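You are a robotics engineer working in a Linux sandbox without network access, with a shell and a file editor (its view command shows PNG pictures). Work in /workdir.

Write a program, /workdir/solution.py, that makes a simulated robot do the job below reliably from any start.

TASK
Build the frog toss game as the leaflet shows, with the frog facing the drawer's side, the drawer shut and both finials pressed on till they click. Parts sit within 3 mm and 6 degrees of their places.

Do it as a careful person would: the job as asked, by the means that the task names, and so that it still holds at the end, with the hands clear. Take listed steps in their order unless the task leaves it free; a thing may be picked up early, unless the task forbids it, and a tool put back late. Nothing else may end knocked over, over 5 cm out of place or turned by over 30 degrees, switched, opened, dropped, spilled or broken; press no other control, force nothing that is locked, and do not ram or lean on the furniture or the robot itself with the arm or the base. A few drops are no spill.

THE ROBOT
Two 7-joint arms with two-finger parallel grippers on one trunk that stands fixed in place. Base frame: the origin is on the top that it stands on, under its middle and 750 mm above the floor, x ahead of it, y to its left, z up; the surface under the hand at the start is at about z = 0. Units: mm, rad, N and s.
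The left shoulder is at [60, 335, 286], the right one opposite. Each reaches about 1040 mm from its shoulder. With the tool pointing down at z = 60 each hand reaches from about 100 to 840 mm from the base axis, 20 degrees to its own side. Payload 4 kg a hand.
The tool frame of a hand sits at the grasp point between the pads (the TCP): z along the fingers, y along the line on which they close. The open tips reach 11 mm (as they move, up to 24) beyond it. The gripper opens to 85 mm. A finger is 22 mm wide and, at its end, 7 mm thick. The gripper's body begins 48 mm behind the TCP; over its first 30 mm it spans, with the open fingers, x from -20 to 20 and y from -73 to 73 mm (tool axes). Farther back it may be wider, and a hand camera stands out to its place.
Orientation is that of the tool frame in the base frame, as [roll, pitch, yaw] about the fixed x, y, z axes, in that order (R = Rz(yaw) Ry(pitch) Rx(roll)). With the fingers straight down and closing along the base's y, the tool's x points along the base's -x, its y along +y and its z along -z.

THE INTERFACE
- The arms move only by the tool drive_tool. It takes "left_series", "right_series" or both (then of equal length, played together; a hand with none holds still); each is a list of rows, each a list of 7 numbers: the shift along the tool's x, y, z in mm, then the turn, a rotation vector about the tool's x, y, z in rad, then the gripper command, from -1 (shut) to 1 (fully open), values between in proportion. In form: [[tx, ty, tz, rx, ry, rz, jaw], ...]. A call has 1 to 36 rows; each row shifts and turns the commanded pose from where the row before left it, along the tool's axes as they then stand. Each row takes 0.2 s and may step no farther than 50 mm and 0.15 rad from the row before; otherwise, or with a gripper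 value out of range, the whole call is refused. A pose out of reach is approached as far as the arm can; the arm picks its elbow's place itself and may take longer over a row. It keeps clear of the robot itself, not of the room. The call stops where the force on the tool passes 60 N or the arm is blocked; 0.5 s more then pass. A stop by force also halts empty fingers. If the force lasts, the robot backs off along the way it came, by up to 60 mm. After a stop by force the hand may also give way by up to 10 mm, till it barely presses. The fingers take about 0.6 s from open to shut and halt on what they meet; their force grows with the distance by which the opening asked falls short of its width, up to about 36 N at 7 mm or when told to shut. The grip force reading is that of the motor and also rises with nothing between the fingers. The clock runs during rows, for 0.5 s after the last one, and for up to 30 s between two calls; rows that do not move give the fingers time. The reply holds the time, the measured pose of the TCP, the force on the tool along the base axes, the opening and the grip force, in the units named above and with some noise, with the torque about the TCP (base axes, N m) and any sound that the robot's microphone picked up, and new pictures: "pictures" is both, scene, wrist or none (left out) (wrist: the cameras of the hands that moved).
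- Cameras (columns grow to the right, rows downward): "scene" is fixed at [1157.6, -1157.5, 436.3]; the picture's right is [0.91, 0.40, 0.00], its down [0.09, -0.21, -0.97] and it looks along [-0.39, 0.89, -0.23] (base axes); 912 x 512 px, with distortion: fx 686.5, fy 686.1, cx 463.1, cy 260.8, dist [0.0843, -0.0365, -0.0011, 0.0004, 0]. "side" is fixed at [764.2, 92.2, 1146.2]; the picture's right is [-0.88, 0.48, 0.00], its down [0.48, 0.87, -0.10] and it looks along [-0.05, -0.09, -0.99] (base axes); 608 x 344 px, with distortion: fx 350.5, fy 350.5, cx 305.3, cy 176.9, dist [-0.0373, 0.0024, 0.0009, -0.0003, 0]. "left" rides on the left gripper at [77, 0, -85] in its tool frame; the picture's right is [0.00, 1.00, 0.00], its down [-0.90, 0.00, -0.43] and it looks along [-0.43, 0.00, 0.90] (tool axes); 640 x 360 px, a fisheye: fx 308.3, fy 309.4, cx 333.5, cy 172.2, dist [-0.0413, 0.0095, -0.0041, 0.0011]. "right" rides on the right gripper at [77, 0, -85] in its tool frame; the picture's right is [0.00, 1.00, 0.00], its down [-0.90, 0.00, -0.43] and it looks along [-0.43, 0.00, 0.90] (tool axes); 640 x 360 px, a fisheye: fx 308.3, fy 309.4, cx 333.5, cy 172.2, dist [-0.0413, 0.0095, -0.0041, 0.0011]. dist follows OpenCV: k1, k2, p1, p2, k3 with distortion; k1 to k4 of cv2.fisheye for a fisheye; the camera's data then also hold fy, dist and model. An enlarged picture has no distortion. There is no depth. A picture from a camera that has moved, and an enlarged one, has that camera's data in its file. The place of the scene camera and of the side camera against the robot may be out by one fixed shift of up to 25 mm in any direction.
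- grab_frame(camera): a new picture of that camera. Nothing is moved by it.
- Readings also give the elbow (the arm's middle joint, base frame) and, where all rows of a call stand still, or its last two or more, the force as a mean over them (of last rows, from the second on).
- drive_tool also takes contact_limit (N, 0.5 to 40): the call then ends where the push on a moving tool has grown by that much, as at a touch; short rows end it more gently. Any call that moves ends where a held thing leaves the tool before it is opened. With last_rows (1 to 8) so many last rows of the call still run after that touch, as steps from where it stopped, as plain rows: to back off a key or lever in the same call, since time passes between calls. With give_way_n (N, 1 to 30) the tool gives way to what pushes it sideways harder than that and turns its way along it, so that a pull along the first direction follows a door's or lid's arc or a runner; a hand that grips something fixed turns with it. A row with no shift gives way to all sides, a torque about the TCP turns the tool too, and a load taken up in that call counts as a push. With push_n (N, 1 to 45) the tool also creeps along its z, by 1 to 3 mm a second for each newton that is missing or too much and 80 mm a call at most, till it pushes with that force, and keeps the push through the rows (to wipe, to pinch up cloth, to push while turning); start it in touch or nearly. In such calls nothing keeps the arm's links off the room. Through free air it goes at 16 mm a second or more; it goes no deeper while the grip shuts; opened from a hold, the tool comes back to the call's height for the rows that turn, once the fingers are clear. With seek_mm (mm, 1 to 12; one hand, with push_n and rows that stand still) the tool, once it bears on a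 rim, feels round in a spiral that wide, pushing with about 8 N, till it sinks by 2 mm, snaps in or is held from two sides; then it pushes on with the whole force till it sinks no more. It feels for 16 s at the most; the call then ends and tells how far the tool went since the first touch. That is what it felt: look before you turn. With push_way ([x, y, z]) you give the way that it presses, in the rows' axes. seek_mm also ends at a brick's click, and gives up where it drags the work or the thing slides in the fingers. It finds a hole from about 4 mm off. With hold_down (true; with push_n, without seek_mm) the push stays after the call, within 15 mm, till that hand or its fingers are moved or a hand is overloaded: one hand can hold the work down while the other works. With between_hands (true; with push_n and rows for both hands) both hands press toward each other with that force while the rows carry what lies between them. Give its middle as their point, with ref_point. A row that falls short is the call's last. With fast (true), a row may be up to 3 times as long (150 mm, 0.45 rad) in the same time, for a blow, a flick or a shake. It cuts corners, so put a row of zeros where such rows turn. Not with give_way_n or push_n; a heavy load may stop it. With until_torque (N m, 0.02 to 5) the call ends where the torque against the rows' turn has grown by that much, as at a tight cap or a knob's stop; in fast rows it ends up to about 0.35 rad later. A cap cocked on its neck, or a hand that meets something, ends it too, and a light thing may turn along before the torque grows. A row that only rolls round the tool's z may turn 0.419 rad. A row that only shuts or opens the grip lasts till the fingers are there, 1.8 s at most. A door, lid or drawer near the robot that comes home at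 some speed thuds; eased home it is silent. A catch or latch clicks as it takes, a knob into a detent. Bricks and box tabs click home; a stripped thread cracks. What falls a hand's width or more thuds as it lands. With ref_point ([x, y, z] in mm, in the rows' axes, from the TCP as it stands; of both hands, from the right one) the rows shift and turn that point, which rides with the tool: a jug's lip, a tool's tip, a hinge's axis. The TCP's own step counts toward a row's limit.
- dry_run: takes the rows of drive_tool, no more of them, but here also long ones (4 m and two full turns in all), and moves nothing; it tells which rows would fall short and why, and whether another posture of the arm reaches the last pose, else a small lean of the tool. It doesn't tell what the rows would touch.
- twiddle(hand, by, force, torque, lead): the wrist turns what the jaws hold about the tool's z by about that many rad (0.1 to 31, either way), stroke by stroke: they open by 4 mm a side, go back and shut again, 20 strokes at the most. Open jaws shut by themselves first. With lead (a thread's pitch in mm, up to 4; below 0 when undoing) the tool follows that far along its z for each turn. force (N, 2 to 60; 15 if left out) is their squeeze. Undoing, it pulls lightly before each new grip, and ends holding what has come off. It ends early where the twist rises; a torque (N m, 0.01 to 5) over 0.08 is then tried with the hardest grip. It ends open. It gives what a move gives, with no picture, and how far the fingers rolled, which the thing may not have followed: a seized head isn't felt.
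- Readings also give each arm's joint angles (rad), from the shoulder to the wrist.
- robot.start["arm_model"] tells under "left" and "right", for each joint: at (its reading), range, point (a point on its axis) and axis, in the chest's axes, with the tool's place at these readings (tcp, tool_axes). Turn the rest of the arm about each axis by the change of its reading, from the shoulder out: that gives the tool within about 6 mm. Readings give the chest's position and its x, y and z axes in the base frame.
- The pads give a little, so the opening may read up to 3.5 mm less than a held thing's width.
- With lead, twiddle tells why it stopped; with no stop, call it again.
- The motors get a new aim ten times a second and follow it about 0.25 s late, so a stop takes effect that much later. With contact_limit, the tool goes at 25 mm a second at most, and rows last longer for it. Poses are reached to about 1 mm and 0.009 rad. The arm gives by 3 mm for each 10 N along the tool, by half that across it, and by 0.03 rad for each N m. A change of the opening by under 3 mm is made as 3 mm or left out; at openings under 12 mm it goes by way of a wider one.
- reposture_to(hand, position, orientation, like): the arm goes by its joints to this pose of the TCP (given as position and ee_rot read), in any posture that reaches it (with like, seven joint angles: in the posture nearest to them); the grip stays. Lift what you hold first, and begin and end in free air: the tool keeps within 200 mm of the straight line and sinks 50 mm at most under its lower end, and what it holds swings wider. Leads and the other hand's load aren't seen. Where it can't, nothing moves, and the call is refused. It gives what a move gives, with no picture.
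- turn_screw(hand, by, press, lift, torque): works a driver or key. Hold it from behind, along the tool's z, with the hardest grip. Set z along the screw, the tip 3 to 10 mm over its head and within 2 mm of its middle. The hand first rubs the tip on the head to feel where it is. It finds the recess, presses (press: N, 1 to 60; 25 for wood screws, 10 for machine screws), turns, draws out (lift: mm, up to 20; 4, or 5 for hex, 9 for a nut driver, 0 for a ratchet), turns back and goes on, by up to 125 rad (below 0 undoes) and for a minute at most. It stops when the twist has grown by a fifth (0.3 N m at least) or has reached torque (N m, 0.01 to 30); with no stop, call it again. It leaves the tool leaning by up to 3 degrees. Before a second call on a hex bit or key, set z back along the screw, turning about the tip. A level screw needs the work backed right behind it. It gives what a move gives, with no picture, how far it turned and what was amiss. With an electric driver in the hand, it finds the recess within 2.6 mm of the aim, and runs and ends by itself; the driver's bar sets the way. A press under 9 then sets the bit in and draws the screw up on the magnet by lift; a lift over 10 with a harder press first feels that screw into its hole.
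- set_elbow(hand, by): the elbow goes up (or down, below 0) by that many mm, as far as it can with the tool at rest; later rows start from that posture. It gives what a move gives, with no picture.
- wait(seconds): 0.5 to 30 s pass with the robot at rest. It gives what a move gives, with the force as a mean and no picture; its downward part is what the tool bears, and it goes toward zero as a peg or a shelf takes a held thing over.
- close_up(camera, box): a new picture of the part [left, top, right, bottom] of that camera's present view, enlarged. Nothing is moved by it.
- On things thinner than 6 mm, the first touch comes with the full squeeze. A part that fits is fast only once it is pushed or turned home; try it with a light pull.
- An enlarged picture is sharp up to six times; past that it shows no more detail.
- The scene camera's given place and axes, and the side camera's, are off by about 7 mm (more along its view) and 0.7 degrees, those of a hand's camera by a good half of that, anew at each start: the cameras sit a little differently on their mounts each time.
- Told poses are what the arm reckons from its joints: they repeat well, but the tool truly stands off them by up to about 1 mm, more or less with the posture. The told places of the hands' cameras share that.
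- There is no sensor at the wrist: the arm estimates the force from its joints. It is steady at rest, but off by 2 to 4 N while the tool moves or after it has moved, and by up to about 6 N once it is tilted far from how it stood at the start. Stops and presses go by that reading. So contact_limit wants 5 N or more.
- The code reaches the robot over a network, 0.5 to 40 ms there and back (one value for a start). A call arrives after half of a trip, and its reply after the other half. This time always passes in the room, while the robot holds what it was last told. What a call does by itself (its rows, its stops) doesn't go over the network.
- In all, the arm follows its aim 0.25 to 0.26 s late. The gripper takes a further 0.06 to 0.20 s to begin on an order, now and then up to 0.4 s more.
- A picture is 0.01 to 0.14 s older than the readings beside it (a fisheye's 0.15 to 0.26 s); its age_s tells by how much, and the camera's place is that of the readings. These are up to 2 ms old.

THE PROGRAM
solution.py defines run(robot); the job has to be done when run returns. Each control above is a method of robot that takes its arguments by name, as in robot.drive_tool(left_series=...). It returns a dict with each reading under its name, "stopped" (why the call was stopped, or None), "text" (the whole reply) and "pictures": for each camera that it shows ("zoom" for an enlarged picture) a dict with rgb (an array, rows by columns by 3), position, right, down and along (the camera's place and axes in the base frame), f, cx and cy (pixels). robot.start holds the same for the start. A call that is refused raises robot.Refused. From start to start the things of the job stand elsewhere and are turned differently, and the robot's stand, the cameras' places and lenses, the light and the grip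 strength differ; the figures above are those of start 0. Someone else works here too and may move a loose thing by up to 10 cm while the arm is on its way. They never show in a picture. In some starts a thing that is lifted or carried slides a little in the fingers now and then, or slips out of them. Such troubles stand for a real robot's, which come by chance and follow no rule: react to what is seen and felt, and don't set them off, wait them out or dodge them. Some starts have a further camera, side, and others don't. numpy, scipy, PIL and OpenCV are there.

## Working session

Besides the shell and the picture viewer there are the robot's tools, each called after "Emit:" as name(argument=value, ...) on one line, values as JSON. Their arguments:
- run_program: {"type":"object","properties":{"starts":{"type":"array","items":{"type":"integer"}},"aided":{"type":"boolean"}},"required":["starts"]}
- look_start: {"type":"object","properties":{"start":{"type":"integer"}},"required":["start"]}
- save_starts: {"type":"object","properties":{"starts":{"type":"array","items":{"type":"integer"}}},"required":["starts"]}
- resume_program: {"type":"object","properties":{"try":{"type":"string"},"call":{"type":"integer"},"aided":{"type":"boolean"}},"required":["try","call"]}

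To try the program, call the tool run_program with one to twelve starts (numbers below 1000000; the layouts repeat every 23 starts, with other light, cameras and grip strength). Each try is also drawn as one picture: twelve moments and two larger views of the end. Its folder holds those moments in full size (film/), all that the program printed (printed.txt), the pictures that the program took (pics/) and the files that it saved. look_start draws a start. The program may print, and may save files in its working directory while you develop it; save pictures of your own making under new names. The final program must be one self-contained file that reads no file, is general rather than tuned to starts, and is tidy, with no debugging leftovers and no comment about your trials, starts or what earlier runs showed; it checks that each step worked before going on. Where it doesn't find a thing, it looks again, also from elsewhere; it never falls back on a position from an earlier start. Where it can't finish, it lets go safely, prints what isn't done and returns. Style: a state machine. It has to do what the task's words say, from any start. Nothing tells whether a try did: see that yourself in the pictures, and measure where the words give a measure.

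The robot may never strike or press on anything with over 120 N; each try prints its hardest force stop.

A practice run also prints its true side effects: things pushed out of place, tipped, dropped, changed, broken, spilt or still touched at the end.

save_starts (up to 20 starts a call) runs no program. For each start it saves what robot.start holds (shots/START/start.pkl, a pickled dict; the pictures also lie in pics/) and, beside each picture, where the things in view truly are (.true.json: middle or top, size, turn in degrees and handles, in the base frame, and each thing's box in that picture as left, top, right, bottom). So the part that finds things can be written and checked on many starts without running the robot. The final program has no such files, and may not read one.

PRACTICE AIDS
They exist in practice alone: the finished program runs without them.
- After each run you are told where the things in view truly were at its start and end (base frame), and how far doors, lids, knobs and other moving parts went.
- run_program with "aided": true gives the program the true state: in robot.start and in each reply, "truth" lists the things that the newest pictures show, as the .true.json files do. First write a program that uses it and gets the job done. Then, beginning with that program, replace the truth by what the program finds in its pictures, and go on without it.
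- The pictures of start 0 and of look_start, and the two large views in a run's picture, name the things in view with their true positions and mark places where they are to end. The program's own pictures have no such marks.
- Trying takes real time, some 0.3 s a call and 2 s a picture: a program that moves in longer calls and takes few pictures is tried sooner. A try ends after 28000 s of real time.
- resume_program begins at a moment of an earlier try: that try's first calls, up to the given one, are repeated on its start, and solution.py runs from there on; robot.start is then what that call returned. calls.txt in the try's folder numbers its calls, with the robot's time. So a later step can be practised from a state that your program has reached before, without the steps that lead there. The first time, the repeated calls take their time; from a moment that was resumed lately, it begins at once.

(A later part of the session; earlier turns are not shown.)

```bash
cd /workdir; ls; wc -l src/*.py; ls dev; ls runs | tail -12
```

```text
__pycache__
alltruth.txt
dev
pics
runs
shots
solution.py
src
start0
view
    12 src/00_head.py
   212 src/10_geometry.py
   198 src/20_shapes.py
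   261 src/30_vision.py
   291 src/35_finding.py
   258 src/40_robot.py
   137 src/50_space.py
   329 src/60_grasps.py
   331 src/70_scene.py
   550 src/80_builder.py
  2579 total
all.sh
build.sh
c1.py
c2.py
c3.py
d1.py
d2.py
d3.py
dv.py
ed.py
f2.py
f3.py
f4.py
f4b.py
f5.py
f6.py
f_cab.py
fake.py
g1.py
g2.py
hook.py
io_.py
k1.py
k2.py
l1.py
l2.py
lg.sh
lib0.py
m1.py
mkL.py
mos.py
ov.py
p1.py
p2.py
p3.py
p4.py
plot.py
pm.py
r1.py
rect.py
resume.sh
s1.py
s2.py
sheet.py
slides.py
sn.py
t1.py
t10.py
t11.py
t12.py
t13.py
t14.py
t2.py
why.py
025_start10
025_start11
025_start13
025_start7
026_start1
026_start11
026_start12
026_start16
026_start21
026_start22
026_start28
026_start4
```

```bash
cd /workdir; cat src/80_builder.py
```

```text
# --------------------------------------------------------------------------------------
# The state machine. Each state does one thing, checks it, and gives the next state.
# --------------------------------------------------------------------------------------

MOST_SETBACKS = 10      # for one step of the leaflet
HOVER = 22.0            # a part is carried to this far in front of its place
FINIAL_PUSH = 18.0      # N; under a harder push the finial would slide in the fingers
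SEEN = 0.5              # a thing is where it is expected if this share of its edges is found
WELL_SEEN = 0.85        # with less, a held part may have slid in the fingers


def held_chain(name, grip, point):
    """A chain for a held part's pose in the tool's frame. Flat pads leave a flat part few ways to move."""
    degrees = {"frog": 8, "finial": (8, 8, 0.01), "wheel": (15, 4, 3)}.get(name)
    if degrees:
        return [Joint(grip @ shift(*point), 3, degrees), shift(*-point)]
    return loose(grip, apply(grip, point), (3, 0.8, 3), (0.7, 5, 0.7))


def slips(arm, pinch):
    """The ways in which the held part may have slid and swung about the pinched point, in the tool's frame."""
    down, axis = unit(-arm.T[2, :3] * [1, 0, 1]), arm.grip[:3, 0] if arm.load.name == "wheel" else EY
    return [shift(*(pinch + mm * down)) @ turn(axis, degrees) @ shift(*-pinch)
            for mm in (0, 7, 14, 21, 28, -7) for degrees in (0, -9, 9, -18, 18, -28, 28, -40, 40)]


class Builder:

    def __init__(self, robot):
        self.robot, self.scene, self.steps = robot, Scene(robot), leaflet_steps()
        self.plan = self.origin = self.hold = self.last_seen = None
        self.barred, self.cabinet_way, self.cabinet_moves = [], None, 0

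    def run(self):
        state = self.survey
        while state:
            log("STATE", state.__name__, self.step and self.step.name)  # dev
            checkpoint(self, state)  # dev
            try:
                state = state()
            except (Setback, self.robot.Refused) as trouble:
                state = self.after(trouble, self.recover)

    @property
    def step(self):
        """The first step of the leaflet that isn't done."""
        return next((step for step in self.steps if not step.done), None)

    @property
    def arm(self):
        return self.plan.arm

    def after(self, trouble, state):
        """Notes a setback; gives the state that deals with it, unless there were too many."""
        step = self.step or self.steps[-1]
        step.setbacks += 1
        print(f"{step.name}: {trouble}")
        log("SETBACK", trouble)  # dev
        return state if step.setbacks <= MOST_SETBACKS else self.give_up if step.setbacks <= MOST_SETBACKS + 2 else None

    def seat(self, step):
        """The step's place, as it is in the base frame now."""
        return (step.base.part if step.base else self.scene.cabinet).T @ step.place

    def way(self, step):
        return self.scene.cabinet.T[:3, :3] @ step.way

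    def goal(self, step):
        """Where the hand is to leave the step's part."""
        return self.seat(step) @ shift(0, -DRAWER_LEFT_OUT, 1.5) if step.name == "drawer" else self.seat(step)

    def seated(self, part):
        """The pose that the part has if it sits in the step's place."""
        if part.name in ("drawer", "wheel"):
            return part.T
        return min((self.seat(self.step) @ symmetry for symmetry in KINDS[part.name][2]), key=lambda T: apart(T, part.T)[1])

    def tool_before_entry(self, gap, lift=0.0):
        """The tool's pose with the held part lined up, this far from entering its place."""
        step = self.step
        part = moved(self.goal(step) @ self.plan.symmetry, lift * EZ - self.way(step) * (step.stroke + gap))
        return part @ inv(self.arm.grip)

    # ---- finding and planning ----

    def survey(self):
        if self.plan and self.arm.load:
            return self.put_back
        self.scene.survey()
        return self.choose

    def choose(self):
        """Decides what is to be done next."""
        step = self.step
        if any(arm.load for arm in self.scene.arms):
            return self.check_grip
        if not step:
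            return self.inspect
        if step.part:
            return self.shut_drawer if step.name == "drawer" else self.press_finial
        parts = [part for part in self.scene.loose if part.name == step.name]
        if not parts:
            return self.search
        for part in parts:
            if step.takes(part, self.goal(step)):
                self.scene.build_in(part, self.seated(part))
                return self.accept(part)
        return self.make_room if step.name == "drawer" else self.plan_step

    def search(self):
        """Looks for a missing part: where it was last seen, then all over the table."""
        scene, name = self.scene, self.step.name
        spots = [] if self.last_seen is None else [self.last_seen]
        spots += [None] + [body.middle for body in [scene.cabinet] + scene.fixtures[:2]]
        for spot in spots:
            scene.survey() if spot is None else scene.search(spot)
            if any(part.name == name for part in scene.loose):
                return self.choose
        self.step.setbacks += 3
        return self.after("it wasn't found", self.choose)

    def make_room(self):
        """Sees to it that the cabinet stands where the drawer can go in and the hands can work."""
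        scene, cabinet = self.scene, self.scene.cabinet
        others = [body for body in scene.obstacles if body is not cabinet]
        for place, in_the_way in cabinet_places(cabinet, scene.table, others, 12 + 25 * self.cabinet_moves)[::3]:
            log("place", show(place), [b.name for b in in_the_way])  # dev
            if in_the_way:
                lane = Body(Shape([box(150, (-300, 115), (0, 50), UNKNOWN)], 1e3), place)
                self.plan = self.plan_rest(in_the_way[0], also=[lane])
            elif apart(place, cabinet.T)[0] < 0.5 and apart(place, cabinet.T)[1] < 0.5:
                return self.plan_step
            else:
                self.plan, self.cabinet_way = cabinet_plan(scene.arms, cabinet, place, others, self.barred) or (None, None)
            if self.plan:
                return self.approach
        return self.plan_step

    def plan_rest(self, part, goals=(), came_from=None, also=()):
        """A plan to put a part down on a free spot, the better to take it to a goal from there."""
        scene = self.scene
        spots = free_spots(scene.table, [b for b in scene.obstacles if b is not part] + list(also), [part.middle, scene.cabinet.middle], 3)
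        return rest_plan(scene.arms, part, spots, scene.obstacles, self.barred, goals, came_from)

    def plan_step(self):
        """Chooses the part, the hand and the grasp. A part that can't go to its place at once is put down another way first."""
        scene, step = self.scene, self.step
        parts = [part for part in scene.loose if part.name == step.name]
        goals = [self.goal(step) @ symmetry for symmetry in step.turns]
        came_from = -self.way(step) * (step.stroke + HOVER)
        self.plan = best_plan(scene.arms, parts, [(goal, 0) for goal in goals], scene.obstacles, came_from, True, self.barred)
        if self.plan:
            self.plan.symmetry = inv(self.goal(step)) @ self.plan.target
        for part in parts if not self.plan or self.plan.cost > 11 else ():
            detour = self.plan_rest(part, goals[::len(goals) // 8 + 1], came_from)
            if detour and (not self.plan or detour.cost < self.plan.cost + 2 * self.plan.final):
                self.plan = detour
        return self.approach if self.plan else self.after("no grasp was found", self.survey)

    # ---- taking a part ----

    def approach(self):
        """Takes the open hand in front of the part, and looks whether it is still there."""
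        scene, plan, arm, part = self.scene, self.plan, self.arm, self.plan.part
        arm.opening, self.last_seen = plan.opening, part.middle
        self.barred.append((arm.side, part.T @ plan.tool))     # should it fail, another grasp comes first
        scene.go(arm, part.T @ plan.tool @ shift(z=-STANDOFF))
        view = scene.view(arm, apply(part.T, plan.point), min(2 * part.shape.radius + 60, 200))
        others = [body for body in scene.scenery if body is not part]
        spreads = ((3, 3, 0.1), (0.02, 0.02, 2)) if part is scene.cabinet else ((3, 3, 0.8), (1.5, 1.5, 4))
        found, share = settle([view], part.name, spins(part), spreads, others, (4, 2, 1))
        log("standoff", part.name, round(share, 2), found.middle - part.middle, round(apart(found.T, part.T)[1], 1))  # dev
        snap("standoff", [view], [found], others)  # dev
        if share < SEEN:
            return self.after(f"the {part.name} isn't where it was", self.look_again)
        mm, degrees = apart(found.T, part.T)
        part.T = found.T
        if mm > 8 or degrees > 12:
            self.barred.pop()
            return self.after(f"the {part.name} lies otherwise than expected", self.choose)
        return self.grasp

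    def look_again(self):
        if self.plan.part is self.scene.cabinet:
            return self.survey
        seat = self.goal(self.step) @ self.plan.symmetry
        near_seat = self.plan.final and np.linalg.norm(seat[:3, 3] - self.plan.part.T[:3, 3]) < 30
        if not self.scene.look_again(self.plan.part, [seat] * int(near_seat)):
            self.scene.search(self.last_seen)
        return self.choose

    def grasp(self):
        plan, arm, part = self.plan, self.arm, self.plan.part
        tool = part.T @ plan.tool
        arm.straight(tool @ shift(z=20 - STANDOFF))
        reached = arm.creep(tool @ shift(z=-6), 4.0, 10) and arm.creep(arm.corrected(tool), 3.0, 10)
        if reached:
            arm.shut_on(plan.width)
        log("grasp", reached, arm.width, plan.width, (inv(tool) @ arm.T)[:3, 3], arm.force)  # dev
        if not reached or not -(9 if part.name == "wheel" else 5.5) < arm.width - plan.width < 5:
            self.let_go(plan.opening)
            return self.after(f"the fingers missed the {part.name}", self.look_again)
        self.origin = part.T
        arm.load, arm.grip, arm.held_width = part, inv(tool) @ part.T, arm.width
        arm.clicked, self.hold = False, held_chain(part.name, arm.grip, plan.point)
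        return self.shift_cabinet if part is self.scene.cabinet else self.lift

    def let_go(self, opening):
        """Opens the fingers and draws them back."""
        arm = self.arm
        arm.load = None
        arm.set_opening(opening)
        arm.creep(arm.aim @ shift(z=-25), 5.0, 15)
        arm.straight(arm.aim @ shift(z=25 - STANDOFF), rest=2)
        arm.resettle()

    def lift(self):
        arm = self.arm
        if not arm.creep(moved(arm.aim, 40 * EZ), 4.0, 25):
            raise Setback(f"the {arm.load.name} didn't come up: {arm.stopped}")
        return self.check_grip

    def check_grip(self):
        """Tells by the opening whether the part is still in the hand."""
        arm, plan = self.arm, self.plan
        if arm.width < min(arm.held_width - 1.5, 4):
            return self.dropped
        return self.put_back if plan.failures > 1 else self.carry if plan.final else self.put_down

    def measure_grip(self, ahead):
        """Fits the held part, and what lies up to the vector ahead of it, in the cameras of both hands."""
        scene, arm, part = self.scene, self.arm, self.arm.load
        point, size = part.middle + ahead / 2, 2 * part.shape.radius + 55 + np.linalg.norm(ahead)
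        wobble = Joint(np.eye(4), 0.6, 0.08)
        views = [scene.view(arm, point, size, wobble) or scene.view(arm, wobble=wobble)]
        views += filter(None, [scene.view(scene.other(arm), point, size, Joint(np.eye(4), 1.0, 0.15))])
        chain, joint = [arm.T, wobble] + self.hold, self.hold[0]
        before, rest = joint.T, joint.rest

        def trial(slip, reaches, handicap=0.05, **options):
            joint.T, joint.rest = slip @ before, slip @ rest
            return fit(views, [(part, chain)], [joint], scene.scenery, reaches, **options)[0] - handicap, joint.T, joint.rest

        results = [trial(np.eye(4), (3, 1.5, 1), 0)]
        if results[0][0] < (WELL_SEEN if len(views) > 1 else SEEN):
            likely = sorted(slips(arm, before[:3, 3]), key=lambda slip: -trial(slip, (5, 2.5), most=60)[0])
            results += [trial(slip, (5, 2.5, 1.5, 1)) for slip in likely[:4]]
        _, joint.T, joint.rest = max(results, key=lambda result: result[0])
        shares = scene.measure(views, (3, 1.5, 1, 1), [(part, chain)], [joint])
        part.T = chain_pose(chain)[0]
        arm.grip = inv(arm.T) @ part.T
        log("grip", part.name, len(views), np.array([r[0] for r in results]), np.array(list(shares.values())[:2]), apply(arm.grip, self.plan.point) - apply(inv(self.plan.tool), self.plan.point), np.degrees(rotvec(arm.grip @ self.plan.tool)), "w", arm.width)  # dev
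        snap("grip", views, [part, scene.cabinet] + list(scene.built), scene.scenery)  # dev
        return shares

    def measure_entry(self):
        """Measures the held part against its place."""
        way = self.way(self.step)
        gap = (self.tool_before_entry(0) - self.arm.T)[:3, 3] @ way
        return self.measure_grip((18 + max(gap, 0)) * way)

    def dropped(self):
        """Looks for a part that has slipped out of the fingers: it may have fallen back, or into its place."""
        scene, arm, part = self.scene, self.arm, self.plan.part
        arm.load, self.last_seen = None, part.middle
        arm.set_opening(self.plan.opening)
        trouble = f"the {part.name} slipped out of the fingers"
        if part is scene.cabinet:
            part.T = shift(*part.T[:2, 3]) @ turn(EZ, heading(part.T))
            return self.after(trouble, self.find_cabinet)
        for T in (self.origin, self.plan.target):
            if np.linalg.norm((T - part.T)[:2, 3]) < 20:
                part.T = T
                return self.after(trouble, self.look_again)
        scene.loose.remove(part)
        return self.after(trouble, self.search)

    def find_cabinet(self):
        """A free hand looks where the cabinet stands."""
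        scene, self.plan.cabinet_checked = self.scene, True
        scene.look_for_cabinet(scene.other(self.arm) if self.arm.load else self.arm)
        return self.choose

    # ---- putting down ----

    def shift_cabinet(self):
        """Lifts the cabinet a little, takes it to its new place and looks where it has come to stand."""
        arm, cabinet = self.arm, self.scene.cabinet
        stops = [arm.aim] + [T @ inv(arm.grip) for T in self.cabinet_way]
        legs = [Leg(A, B) for A, B in zip(stops, stops[1:])]
        if not arm.can_follow(legs):
            self.let_go(self.plan.release)
            return self.after("the arm can't take the cabinet that way", self.choose)
        if not arm.follow([T for leg in legs for T in leg.steps(0.4)]):
            raise Setback(f"the cabinet didn't get to its place: {arm.stopped}")
        self.cabinet_moves += 1
        log("carried", arm.force, arm.width, (arm.T - arm.aim)[:3, 3])  # dev
        down = moved(arm.aim, (self.origin @ inv(arm.grip) - arm.aim)[2, 3] * EZ)
        arm.straight(moved(down, 10 * EZ), 0.4)
        arm.creep(down, 2.0, 30)
        log("set down", arm.force, arm.width, (arm.T - arm.aim)[:3, 3])  # dev
        cabinet.T = shift(*cabinet.T[:2, 3]) @ turn(EZ, heading(cabinet.T))
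        self.let_go(self.plan.release)
        views = self.scene.look_round(apply(cabinet.T, (0, 0, DECK)), 330, 2, (), cabinet, (330,), (50, 65), [arm])
        before = cabinet.T  # dev
        self.scene.locate_cabinet(views)
        log("cabinet now", show(cabinet.T), np.array(apart(before, cabinet.T)))  # dev
        return self.choose

    def put_down(self):
        """Lowers the held part to its rest, lets go and looks how it has come to lie."""
        part = self.plan.part
        self.lower(self.plan.target)
        part.rests.append(self.plan.target[2, :3])
        self.step.regrasps += 1
        return self.look_again if self.step.regrasps < 4 else self.after(f"the {part.name} is hard to turn over", self.look_again)

    def lower(self, target):
        arm = self.arm
        tool = target @ inv(arm.grip)
        self.scene.go(arm, moved(tool, (20 + SAG) * EZ))
        arm.creep(moved(tool, -0.5 * EZ), 2.5, 7)
        log("lowered", (arm.T - tool)[:3, 3], arm.force)  # dev
        self.last_seen = arm.load.middle
        self.let_go(self.plan.release)

    # ---- building a part in ----

    def carry(self):
        """Takes the part over its place, and the other hand to where it can watch."""
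        scene, arm = self.scene, self.arm
        hover = [self.tool_before_entry(HOVER, lift) for lift in (SAG, SAG / 2, 0)]
        scene.go(arm, next((T for T in hover if posture(arm.side, T)[2] > 0.03), hover[-1]))
        self.watch()
        return self.line_up

    def watch(self):
        scene, arm, part, step = self.scene, self.arm, self.plan.part, self.step
        seated = self.tool_before_entry(-step.stroke)
        passing = [Body(arm.gripper.shape, T) for T in (seated, between(arm.aim, seated, 0.5), seated @ shift(z=-STANDOFF))]
        points = apply(self.tool_before_entry(6) @ arm.grip, leading_corners(part.name))
        points = np.vstack([points, points + 10 * self.way(step) + 5 * EZ, part.middle])
        hidden_by = [body for body in scene.obstacles if body is not part]
        closing, far = arm.T[:3, 1], 170 + 1.2 * part.shape.radius

        def worth(sights):
            return -14 * np.abs(np.abs(sights @ closing) - 0.72) + 8 * sights[:, 2]

        distances, above = (far, far + 60, far + 130), np.array([part.middle, part.middle + part.shape.radius * self.way(step) + 60 * EZ])
        legs = scene.find_vantage(scene.other(arm), points, hidden_by, worth, distances, (20, 30, 42), passing)
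        if legs is None:
            legs = scene.find_vantage(scene.other(arm), above, hidden_by, worth, np.add(distances, 60), (35, 50, 65), passing)
        scene.travel(scene.other(arm), legs)
        log("watch", legs and unit(points.mean(0) - (scene.other(arm).T @ arm.camera)[:3, 3]), closing)  # dev

    def line_up(self):
        """Measures the part against its place and corrects, till it is right in front of it."""
        arm, plan, part, step = self.arm, self.plan, self.plan.part, self.step
        for _ in range(5):
            shares = self.measure_entry()
            if shares[step.base.part if step.base else self.scene.cabinet] < 0.35 and not plan.cabinet_checked:
                return self.after("its place isn't seen where it was", self.find_cabinet)
            if shares[part] < 0.35:
                plan.failures += 1
                return self.after(f"the {part.name} isn't seen in the hand", self.check_grip)
            plan.symmetry = min(step.turns, key=lambda S: apart(self.goal(step) @ S @ inv(arm.grip), plan.target @ plan.tool)[1])
            tool = self.tool_before_entry(6)
            mm, degrees = apart(tool @ arm.grip, part.T)
            log("line up", (tool @ arm.grip - part.T)[:3, 3], round(degrees, 2))  # dev
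            if mm < 2.5 and degrees < 1.5:
                break
            aside = np.linalg.norm(np.cross((tool - arm.T)[:3, 3], self.way(step)))
            if not arm.creep(tool if degrees < 4 and aside < 8 else self.tool_before_entry(HOVER), 5.0, 12, rest=2):
                return self.back_off
        return self.insert

    def on_course(self, depth):
        """Measures whether the held part has got this deep, unswerved."""
        self.measure_entry()
        mm, degrees = apart(self.tool_before_entry(-depth) @ self.arm.grip, self.plan.part.T)
        log("on course", depth, round(mm, 2), round(degrees, 2), self.arm.force)  # dev
        return mm < 3 and degrees < 2.5

    def insert(self):
        """Leads the part in. A board swings in the fingers rather than push back, so it is watched through its gates."""
        arm, part, step = self.arm, self.plan.part, self.step
        board, going = KINDS[step.name][0] == WHITE, True
        for gate in step.gates:
            if gate and not (arm.creep(self.tool_before_entry(6 - gate), 3.0, 12) and self.on_course(gate - 6)):
                return self.back_off
            arm.creep(self.tool_before_entry(2 - gate), 2.0, 12)
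            log("entry", (arm.T - arm.aim)[:3, 3], arm.force)  # dev
            going = arm.creep(arm.corrected(self.tool_before_entry(-gate - min(step.stroke + 1, 10))), 1.5, 9 if board else 16)
            log("entered", (arm.T - arm.aim)[:3, 3], arm.force)  # dev
            if board and not self.on_course(gate + 10):
                return self.back_off
        if board or (going and step.stroke > 9):
            arm.creep(self.tool_before_entry(-step.stroke - 1), 3.0, 12)
        log("inserted", (arm.T - self.tool_before_entry(-step.stroke))[:3, 3], arm.force)  # dev
        if board or (step.name == "finial" and arm.clicked):
            return self.release
        self.measure_entry()
        short = (self.goal(step) - part.T)[:3, 3] @ self.way(step)
        log("short", round(short, 2), (inv(self.goal(step) @ self.plan.symmetry) @ part.T)[:3, 3], round(misfit(part.name, part.T, self.goal(step))[1], 2))  # dev
        if short > {"drawer": 15, "finial": step.stroke - 2}.get(step.name, 2.5):
            return self.back_off
        return self.push_finial if step.name == "finial" else self.release

    def back_off(self):
        arm = self.arm
        arm.creep(moved(arm.aim, self.way(self.step) * ((self.tool_before_entry(10) - arm.T)[:3, 3] @ self.way(self.step))), 3.0, 25, rest=2)
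        arm.resettle()
        self.plan.failures += 0.5
        return self.after(f"the {self.plan.part.name} didn't go in", self.check_grip)

    def push_finial(self):
        """Pushes the finial on as hard as the fingers' hold allows."""
        self.arm.press(FINIAL_PUSH)
        log("push", self.arm.force, self.arm.T[:3, 3], self.arm.width)  # dev
        return self.release

    def release(self):
        """Lets go of the part, and looks whether it sits in its place."""
        scene, step, part = self.scene, self.step, self.plan.part
        self.let_go(self.plan.release)
        self.last_seen, step.clicked = part.middle, part.name == "finial" and self.arm.clicked
        scene.build_in(part, self.seated(part))
        if self.look_at(part) > SEEN and step.takes(part, self.goal(step)) or step.clicked:
            return self.accept(part)
        scene.take_out(part)
        return self.after(f"the {part.name} doesn't sit in its place", self.look_again)

    def accept(self, part):
        step = self.step
        step.part, self.barred = part, []
        step.done = step.name != "drawer" and (step.name != "finial" or step.clicked)
        return self.choose

    def look_at(self, part):
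        """Measures a built-in part from where the hands are. Gives the share of its edges found."""
        scene = self.scene
        views = [scene.view(arm, part.middle, 2 * part.shape.radius + 75, Joint(np.eye(4), 1.0, 0.15)) for arm in scene.arms]
        views = [view for view in views if view]
        share = scene.measure(views, (4, 2, 1))[part]
        log("check", part.name, len(views), round(share, 2), (inv(self.seat(self.step)) @ part.T)[:3, 3], np.array(misfit(part.name, part.T, self.seat(self.step))))  # dev
        snap("check", views, [part, scene.cabinet], scene.scenery)  # dev
        return share

    def shut_fingers_at(self, part, options):
        """Takes the shut fingers of a hand to the easiest of some poses at a part; each option lists the poses it has to reach."""
        obstacles = self.scene.obstacles
        others = [body for body in obstacles if body is not part]
        costs = {(arm, k): awkwardness(arm.side, np.array(poses), 0).max() + 1.5 * (arm is not self.arm) + apart(arm.T, poses[0])[1] / 90
                 for arm in self.scene.arms for k, poses in enumerate(options)}
        for arm, k in sorted((option for option in costs if np.isfinite(costs[option])), key=costs.get):
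            if all(room(arm.side, T, 0, bodies)[0] for T, bodies in zip(options[k], (obstacles, others))):
                arm.opening = 0
                self.scene.go(arm, options[k][0] @ shift(z=-STANDOFF))
                if not arm.creep(options[k][0], 5.0, 12):
                    raise Setback("something is in the fingers' way")
                return arm, options[k]
        raise Setback("no hand can get there")

    def shut_drawer(self):
        """Pushes the knob with the side of the shut fingers."""
        step, drawer, way = self.step, self.step.part, self.way(self.step)
        tools = [shift(0, -42 - abs(lean) / 6, 22) @ turn(EY, aside) @ turn(EX, lean) @ shift(z=12) @ turn(EZ, degrees) @ DOWN
                 for degrees in (-90, 90) for lean in (0, 12, 24, -12, -20) for aside in (0, -15, 15, -30, 30)]
        arm, (_, home) = self.shut_fingers_at(drawer, [(drawer.T @ shift(y=-10) @ tool, self.seat(step) @ tool) for tool in tools])
        arm.creep(moved(home, -8 * way), 4.0, 15)
        arm.creep(moved(home, 2.5 * way), 1.5, 25)
        log("shut", (arm.T - home)[:3, 3], arm.force)  # dev
        self.scene.built[drawer].reset(step.place @ shift(y=min((arm.T - home)[:3, 3] @ way, 0)))
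        arm.straight(moved(arm.aim, -12 * way))
        arm.straight(arm.aim @ shift(z=-STANDOFF), rest=2)
        arm.resettle()
        step.done = self.look_at(drawer) > SEEN and self.drawer_gap() < 1.5
        return self.choose if step.done else self.after("the drawer isn't shut", self.choose)

    def drawer_gap(self):
        step = self.steps[0]
        return (self.seat(step) - step.part.T)[:3, 3] @ self.way(step)

    def press_finial(self):
        """Presses on the finial's top with the shut fingers till it clicks."""
        step, finial = self.step, self.step.part
        top = self.seat(step) @ shift(z=finial.shape.high[2] + finger_tip(0) + 10)
        arm, _ = self.shut_fingers_at(finial, [(top @ turn(EZ, degrees) @ turn(EY, lean) @ DOWN,)
                                               for degrees in range(0, 360, 30) for lean in (0, -8, 8)])
        arm.clicked = False
        arm.creep(moved(arm.aim, -11 * EZ), 2.0, 8)
        for force in (30, 45):
            if not arm.clicked:
                arm.press(force)
                log("press", force, arm.force, arm.T[:3, 3] - top[:3, 3], arm.width)  # dev
        arm.straight(moved(arm.aim, STANDOFF * EZ), rest=2)
        arm.resettle()
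        share = self.look_at(finial)
        step.done = arm.clicked or (step.setbacks > 0 and share > SEEN and misfit("finial", finial.T, self.seat(step))[0] < 1)
        return self.choose if step.done else self.after("the finial didn't click", self.choose)

    # ---- trouble, and the end ----

    def recover(self):
        for arm in self.scene.arms:
            if arm.T[2, 3] < 200:
                arm.creep(moved(arm.T, 40 * EZ), 5.0, 20, rest=2)
            arm.resettle()
        if self.plan and self.arm.load:
            self.plan.failures += 1
            return self.check_grip if self.plan.cabinet_checked or self.arm.width < 1 else self.find_cabinet
        return self.survey

    def put_back(self):
        """Puts the held part back where it came from, to take it another way."""
        self.lower(self.origin)
        return self.look_again

    def give_up(self):
        """Puts what the hand holds back where it came from."""
        if self.plan and self.arm.load:
            self.lower(self.origin)
        return self.finish

    def inspect(self):
        """Looks at the finished game from several sides."""
        scene, first = self.scene, self.steps[0]
        views = scene.look_round(apply(scene.cabinet.T, (0, -10, DECK + 20)), 380, 4, (), scene.cabinet, (400,), (45, 60))
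        shares = scene.measure(views, (4, 2, 1))
        log("inspect", len(views), np.array(list(shares.values())), np.array(misfit("drawer", first.part.T, self.seat(first))))  # dev
        snap("inspect", views, list(scene.built), scene.scenery)  # dev
        if shares[first.part] > SEEN and self.drawer_gap() > 1.5:
            first.done = False
            return self.after("it has come open", self.choose)
        for step in self.steps:
            step.done = shares[step.part] > 0.25
        return self.finish

    def finish(self):
        for arm in self.scene.arms:
            self.scene.park(arm)
        undone = [step.name for step in self.steps if not step.done]
        print("Not done: " + ", ".join(undone) if undone else "The game is built.")


def run(robot):
    robot = Spy(robot)  # dev
    Builder(robot).run()
```

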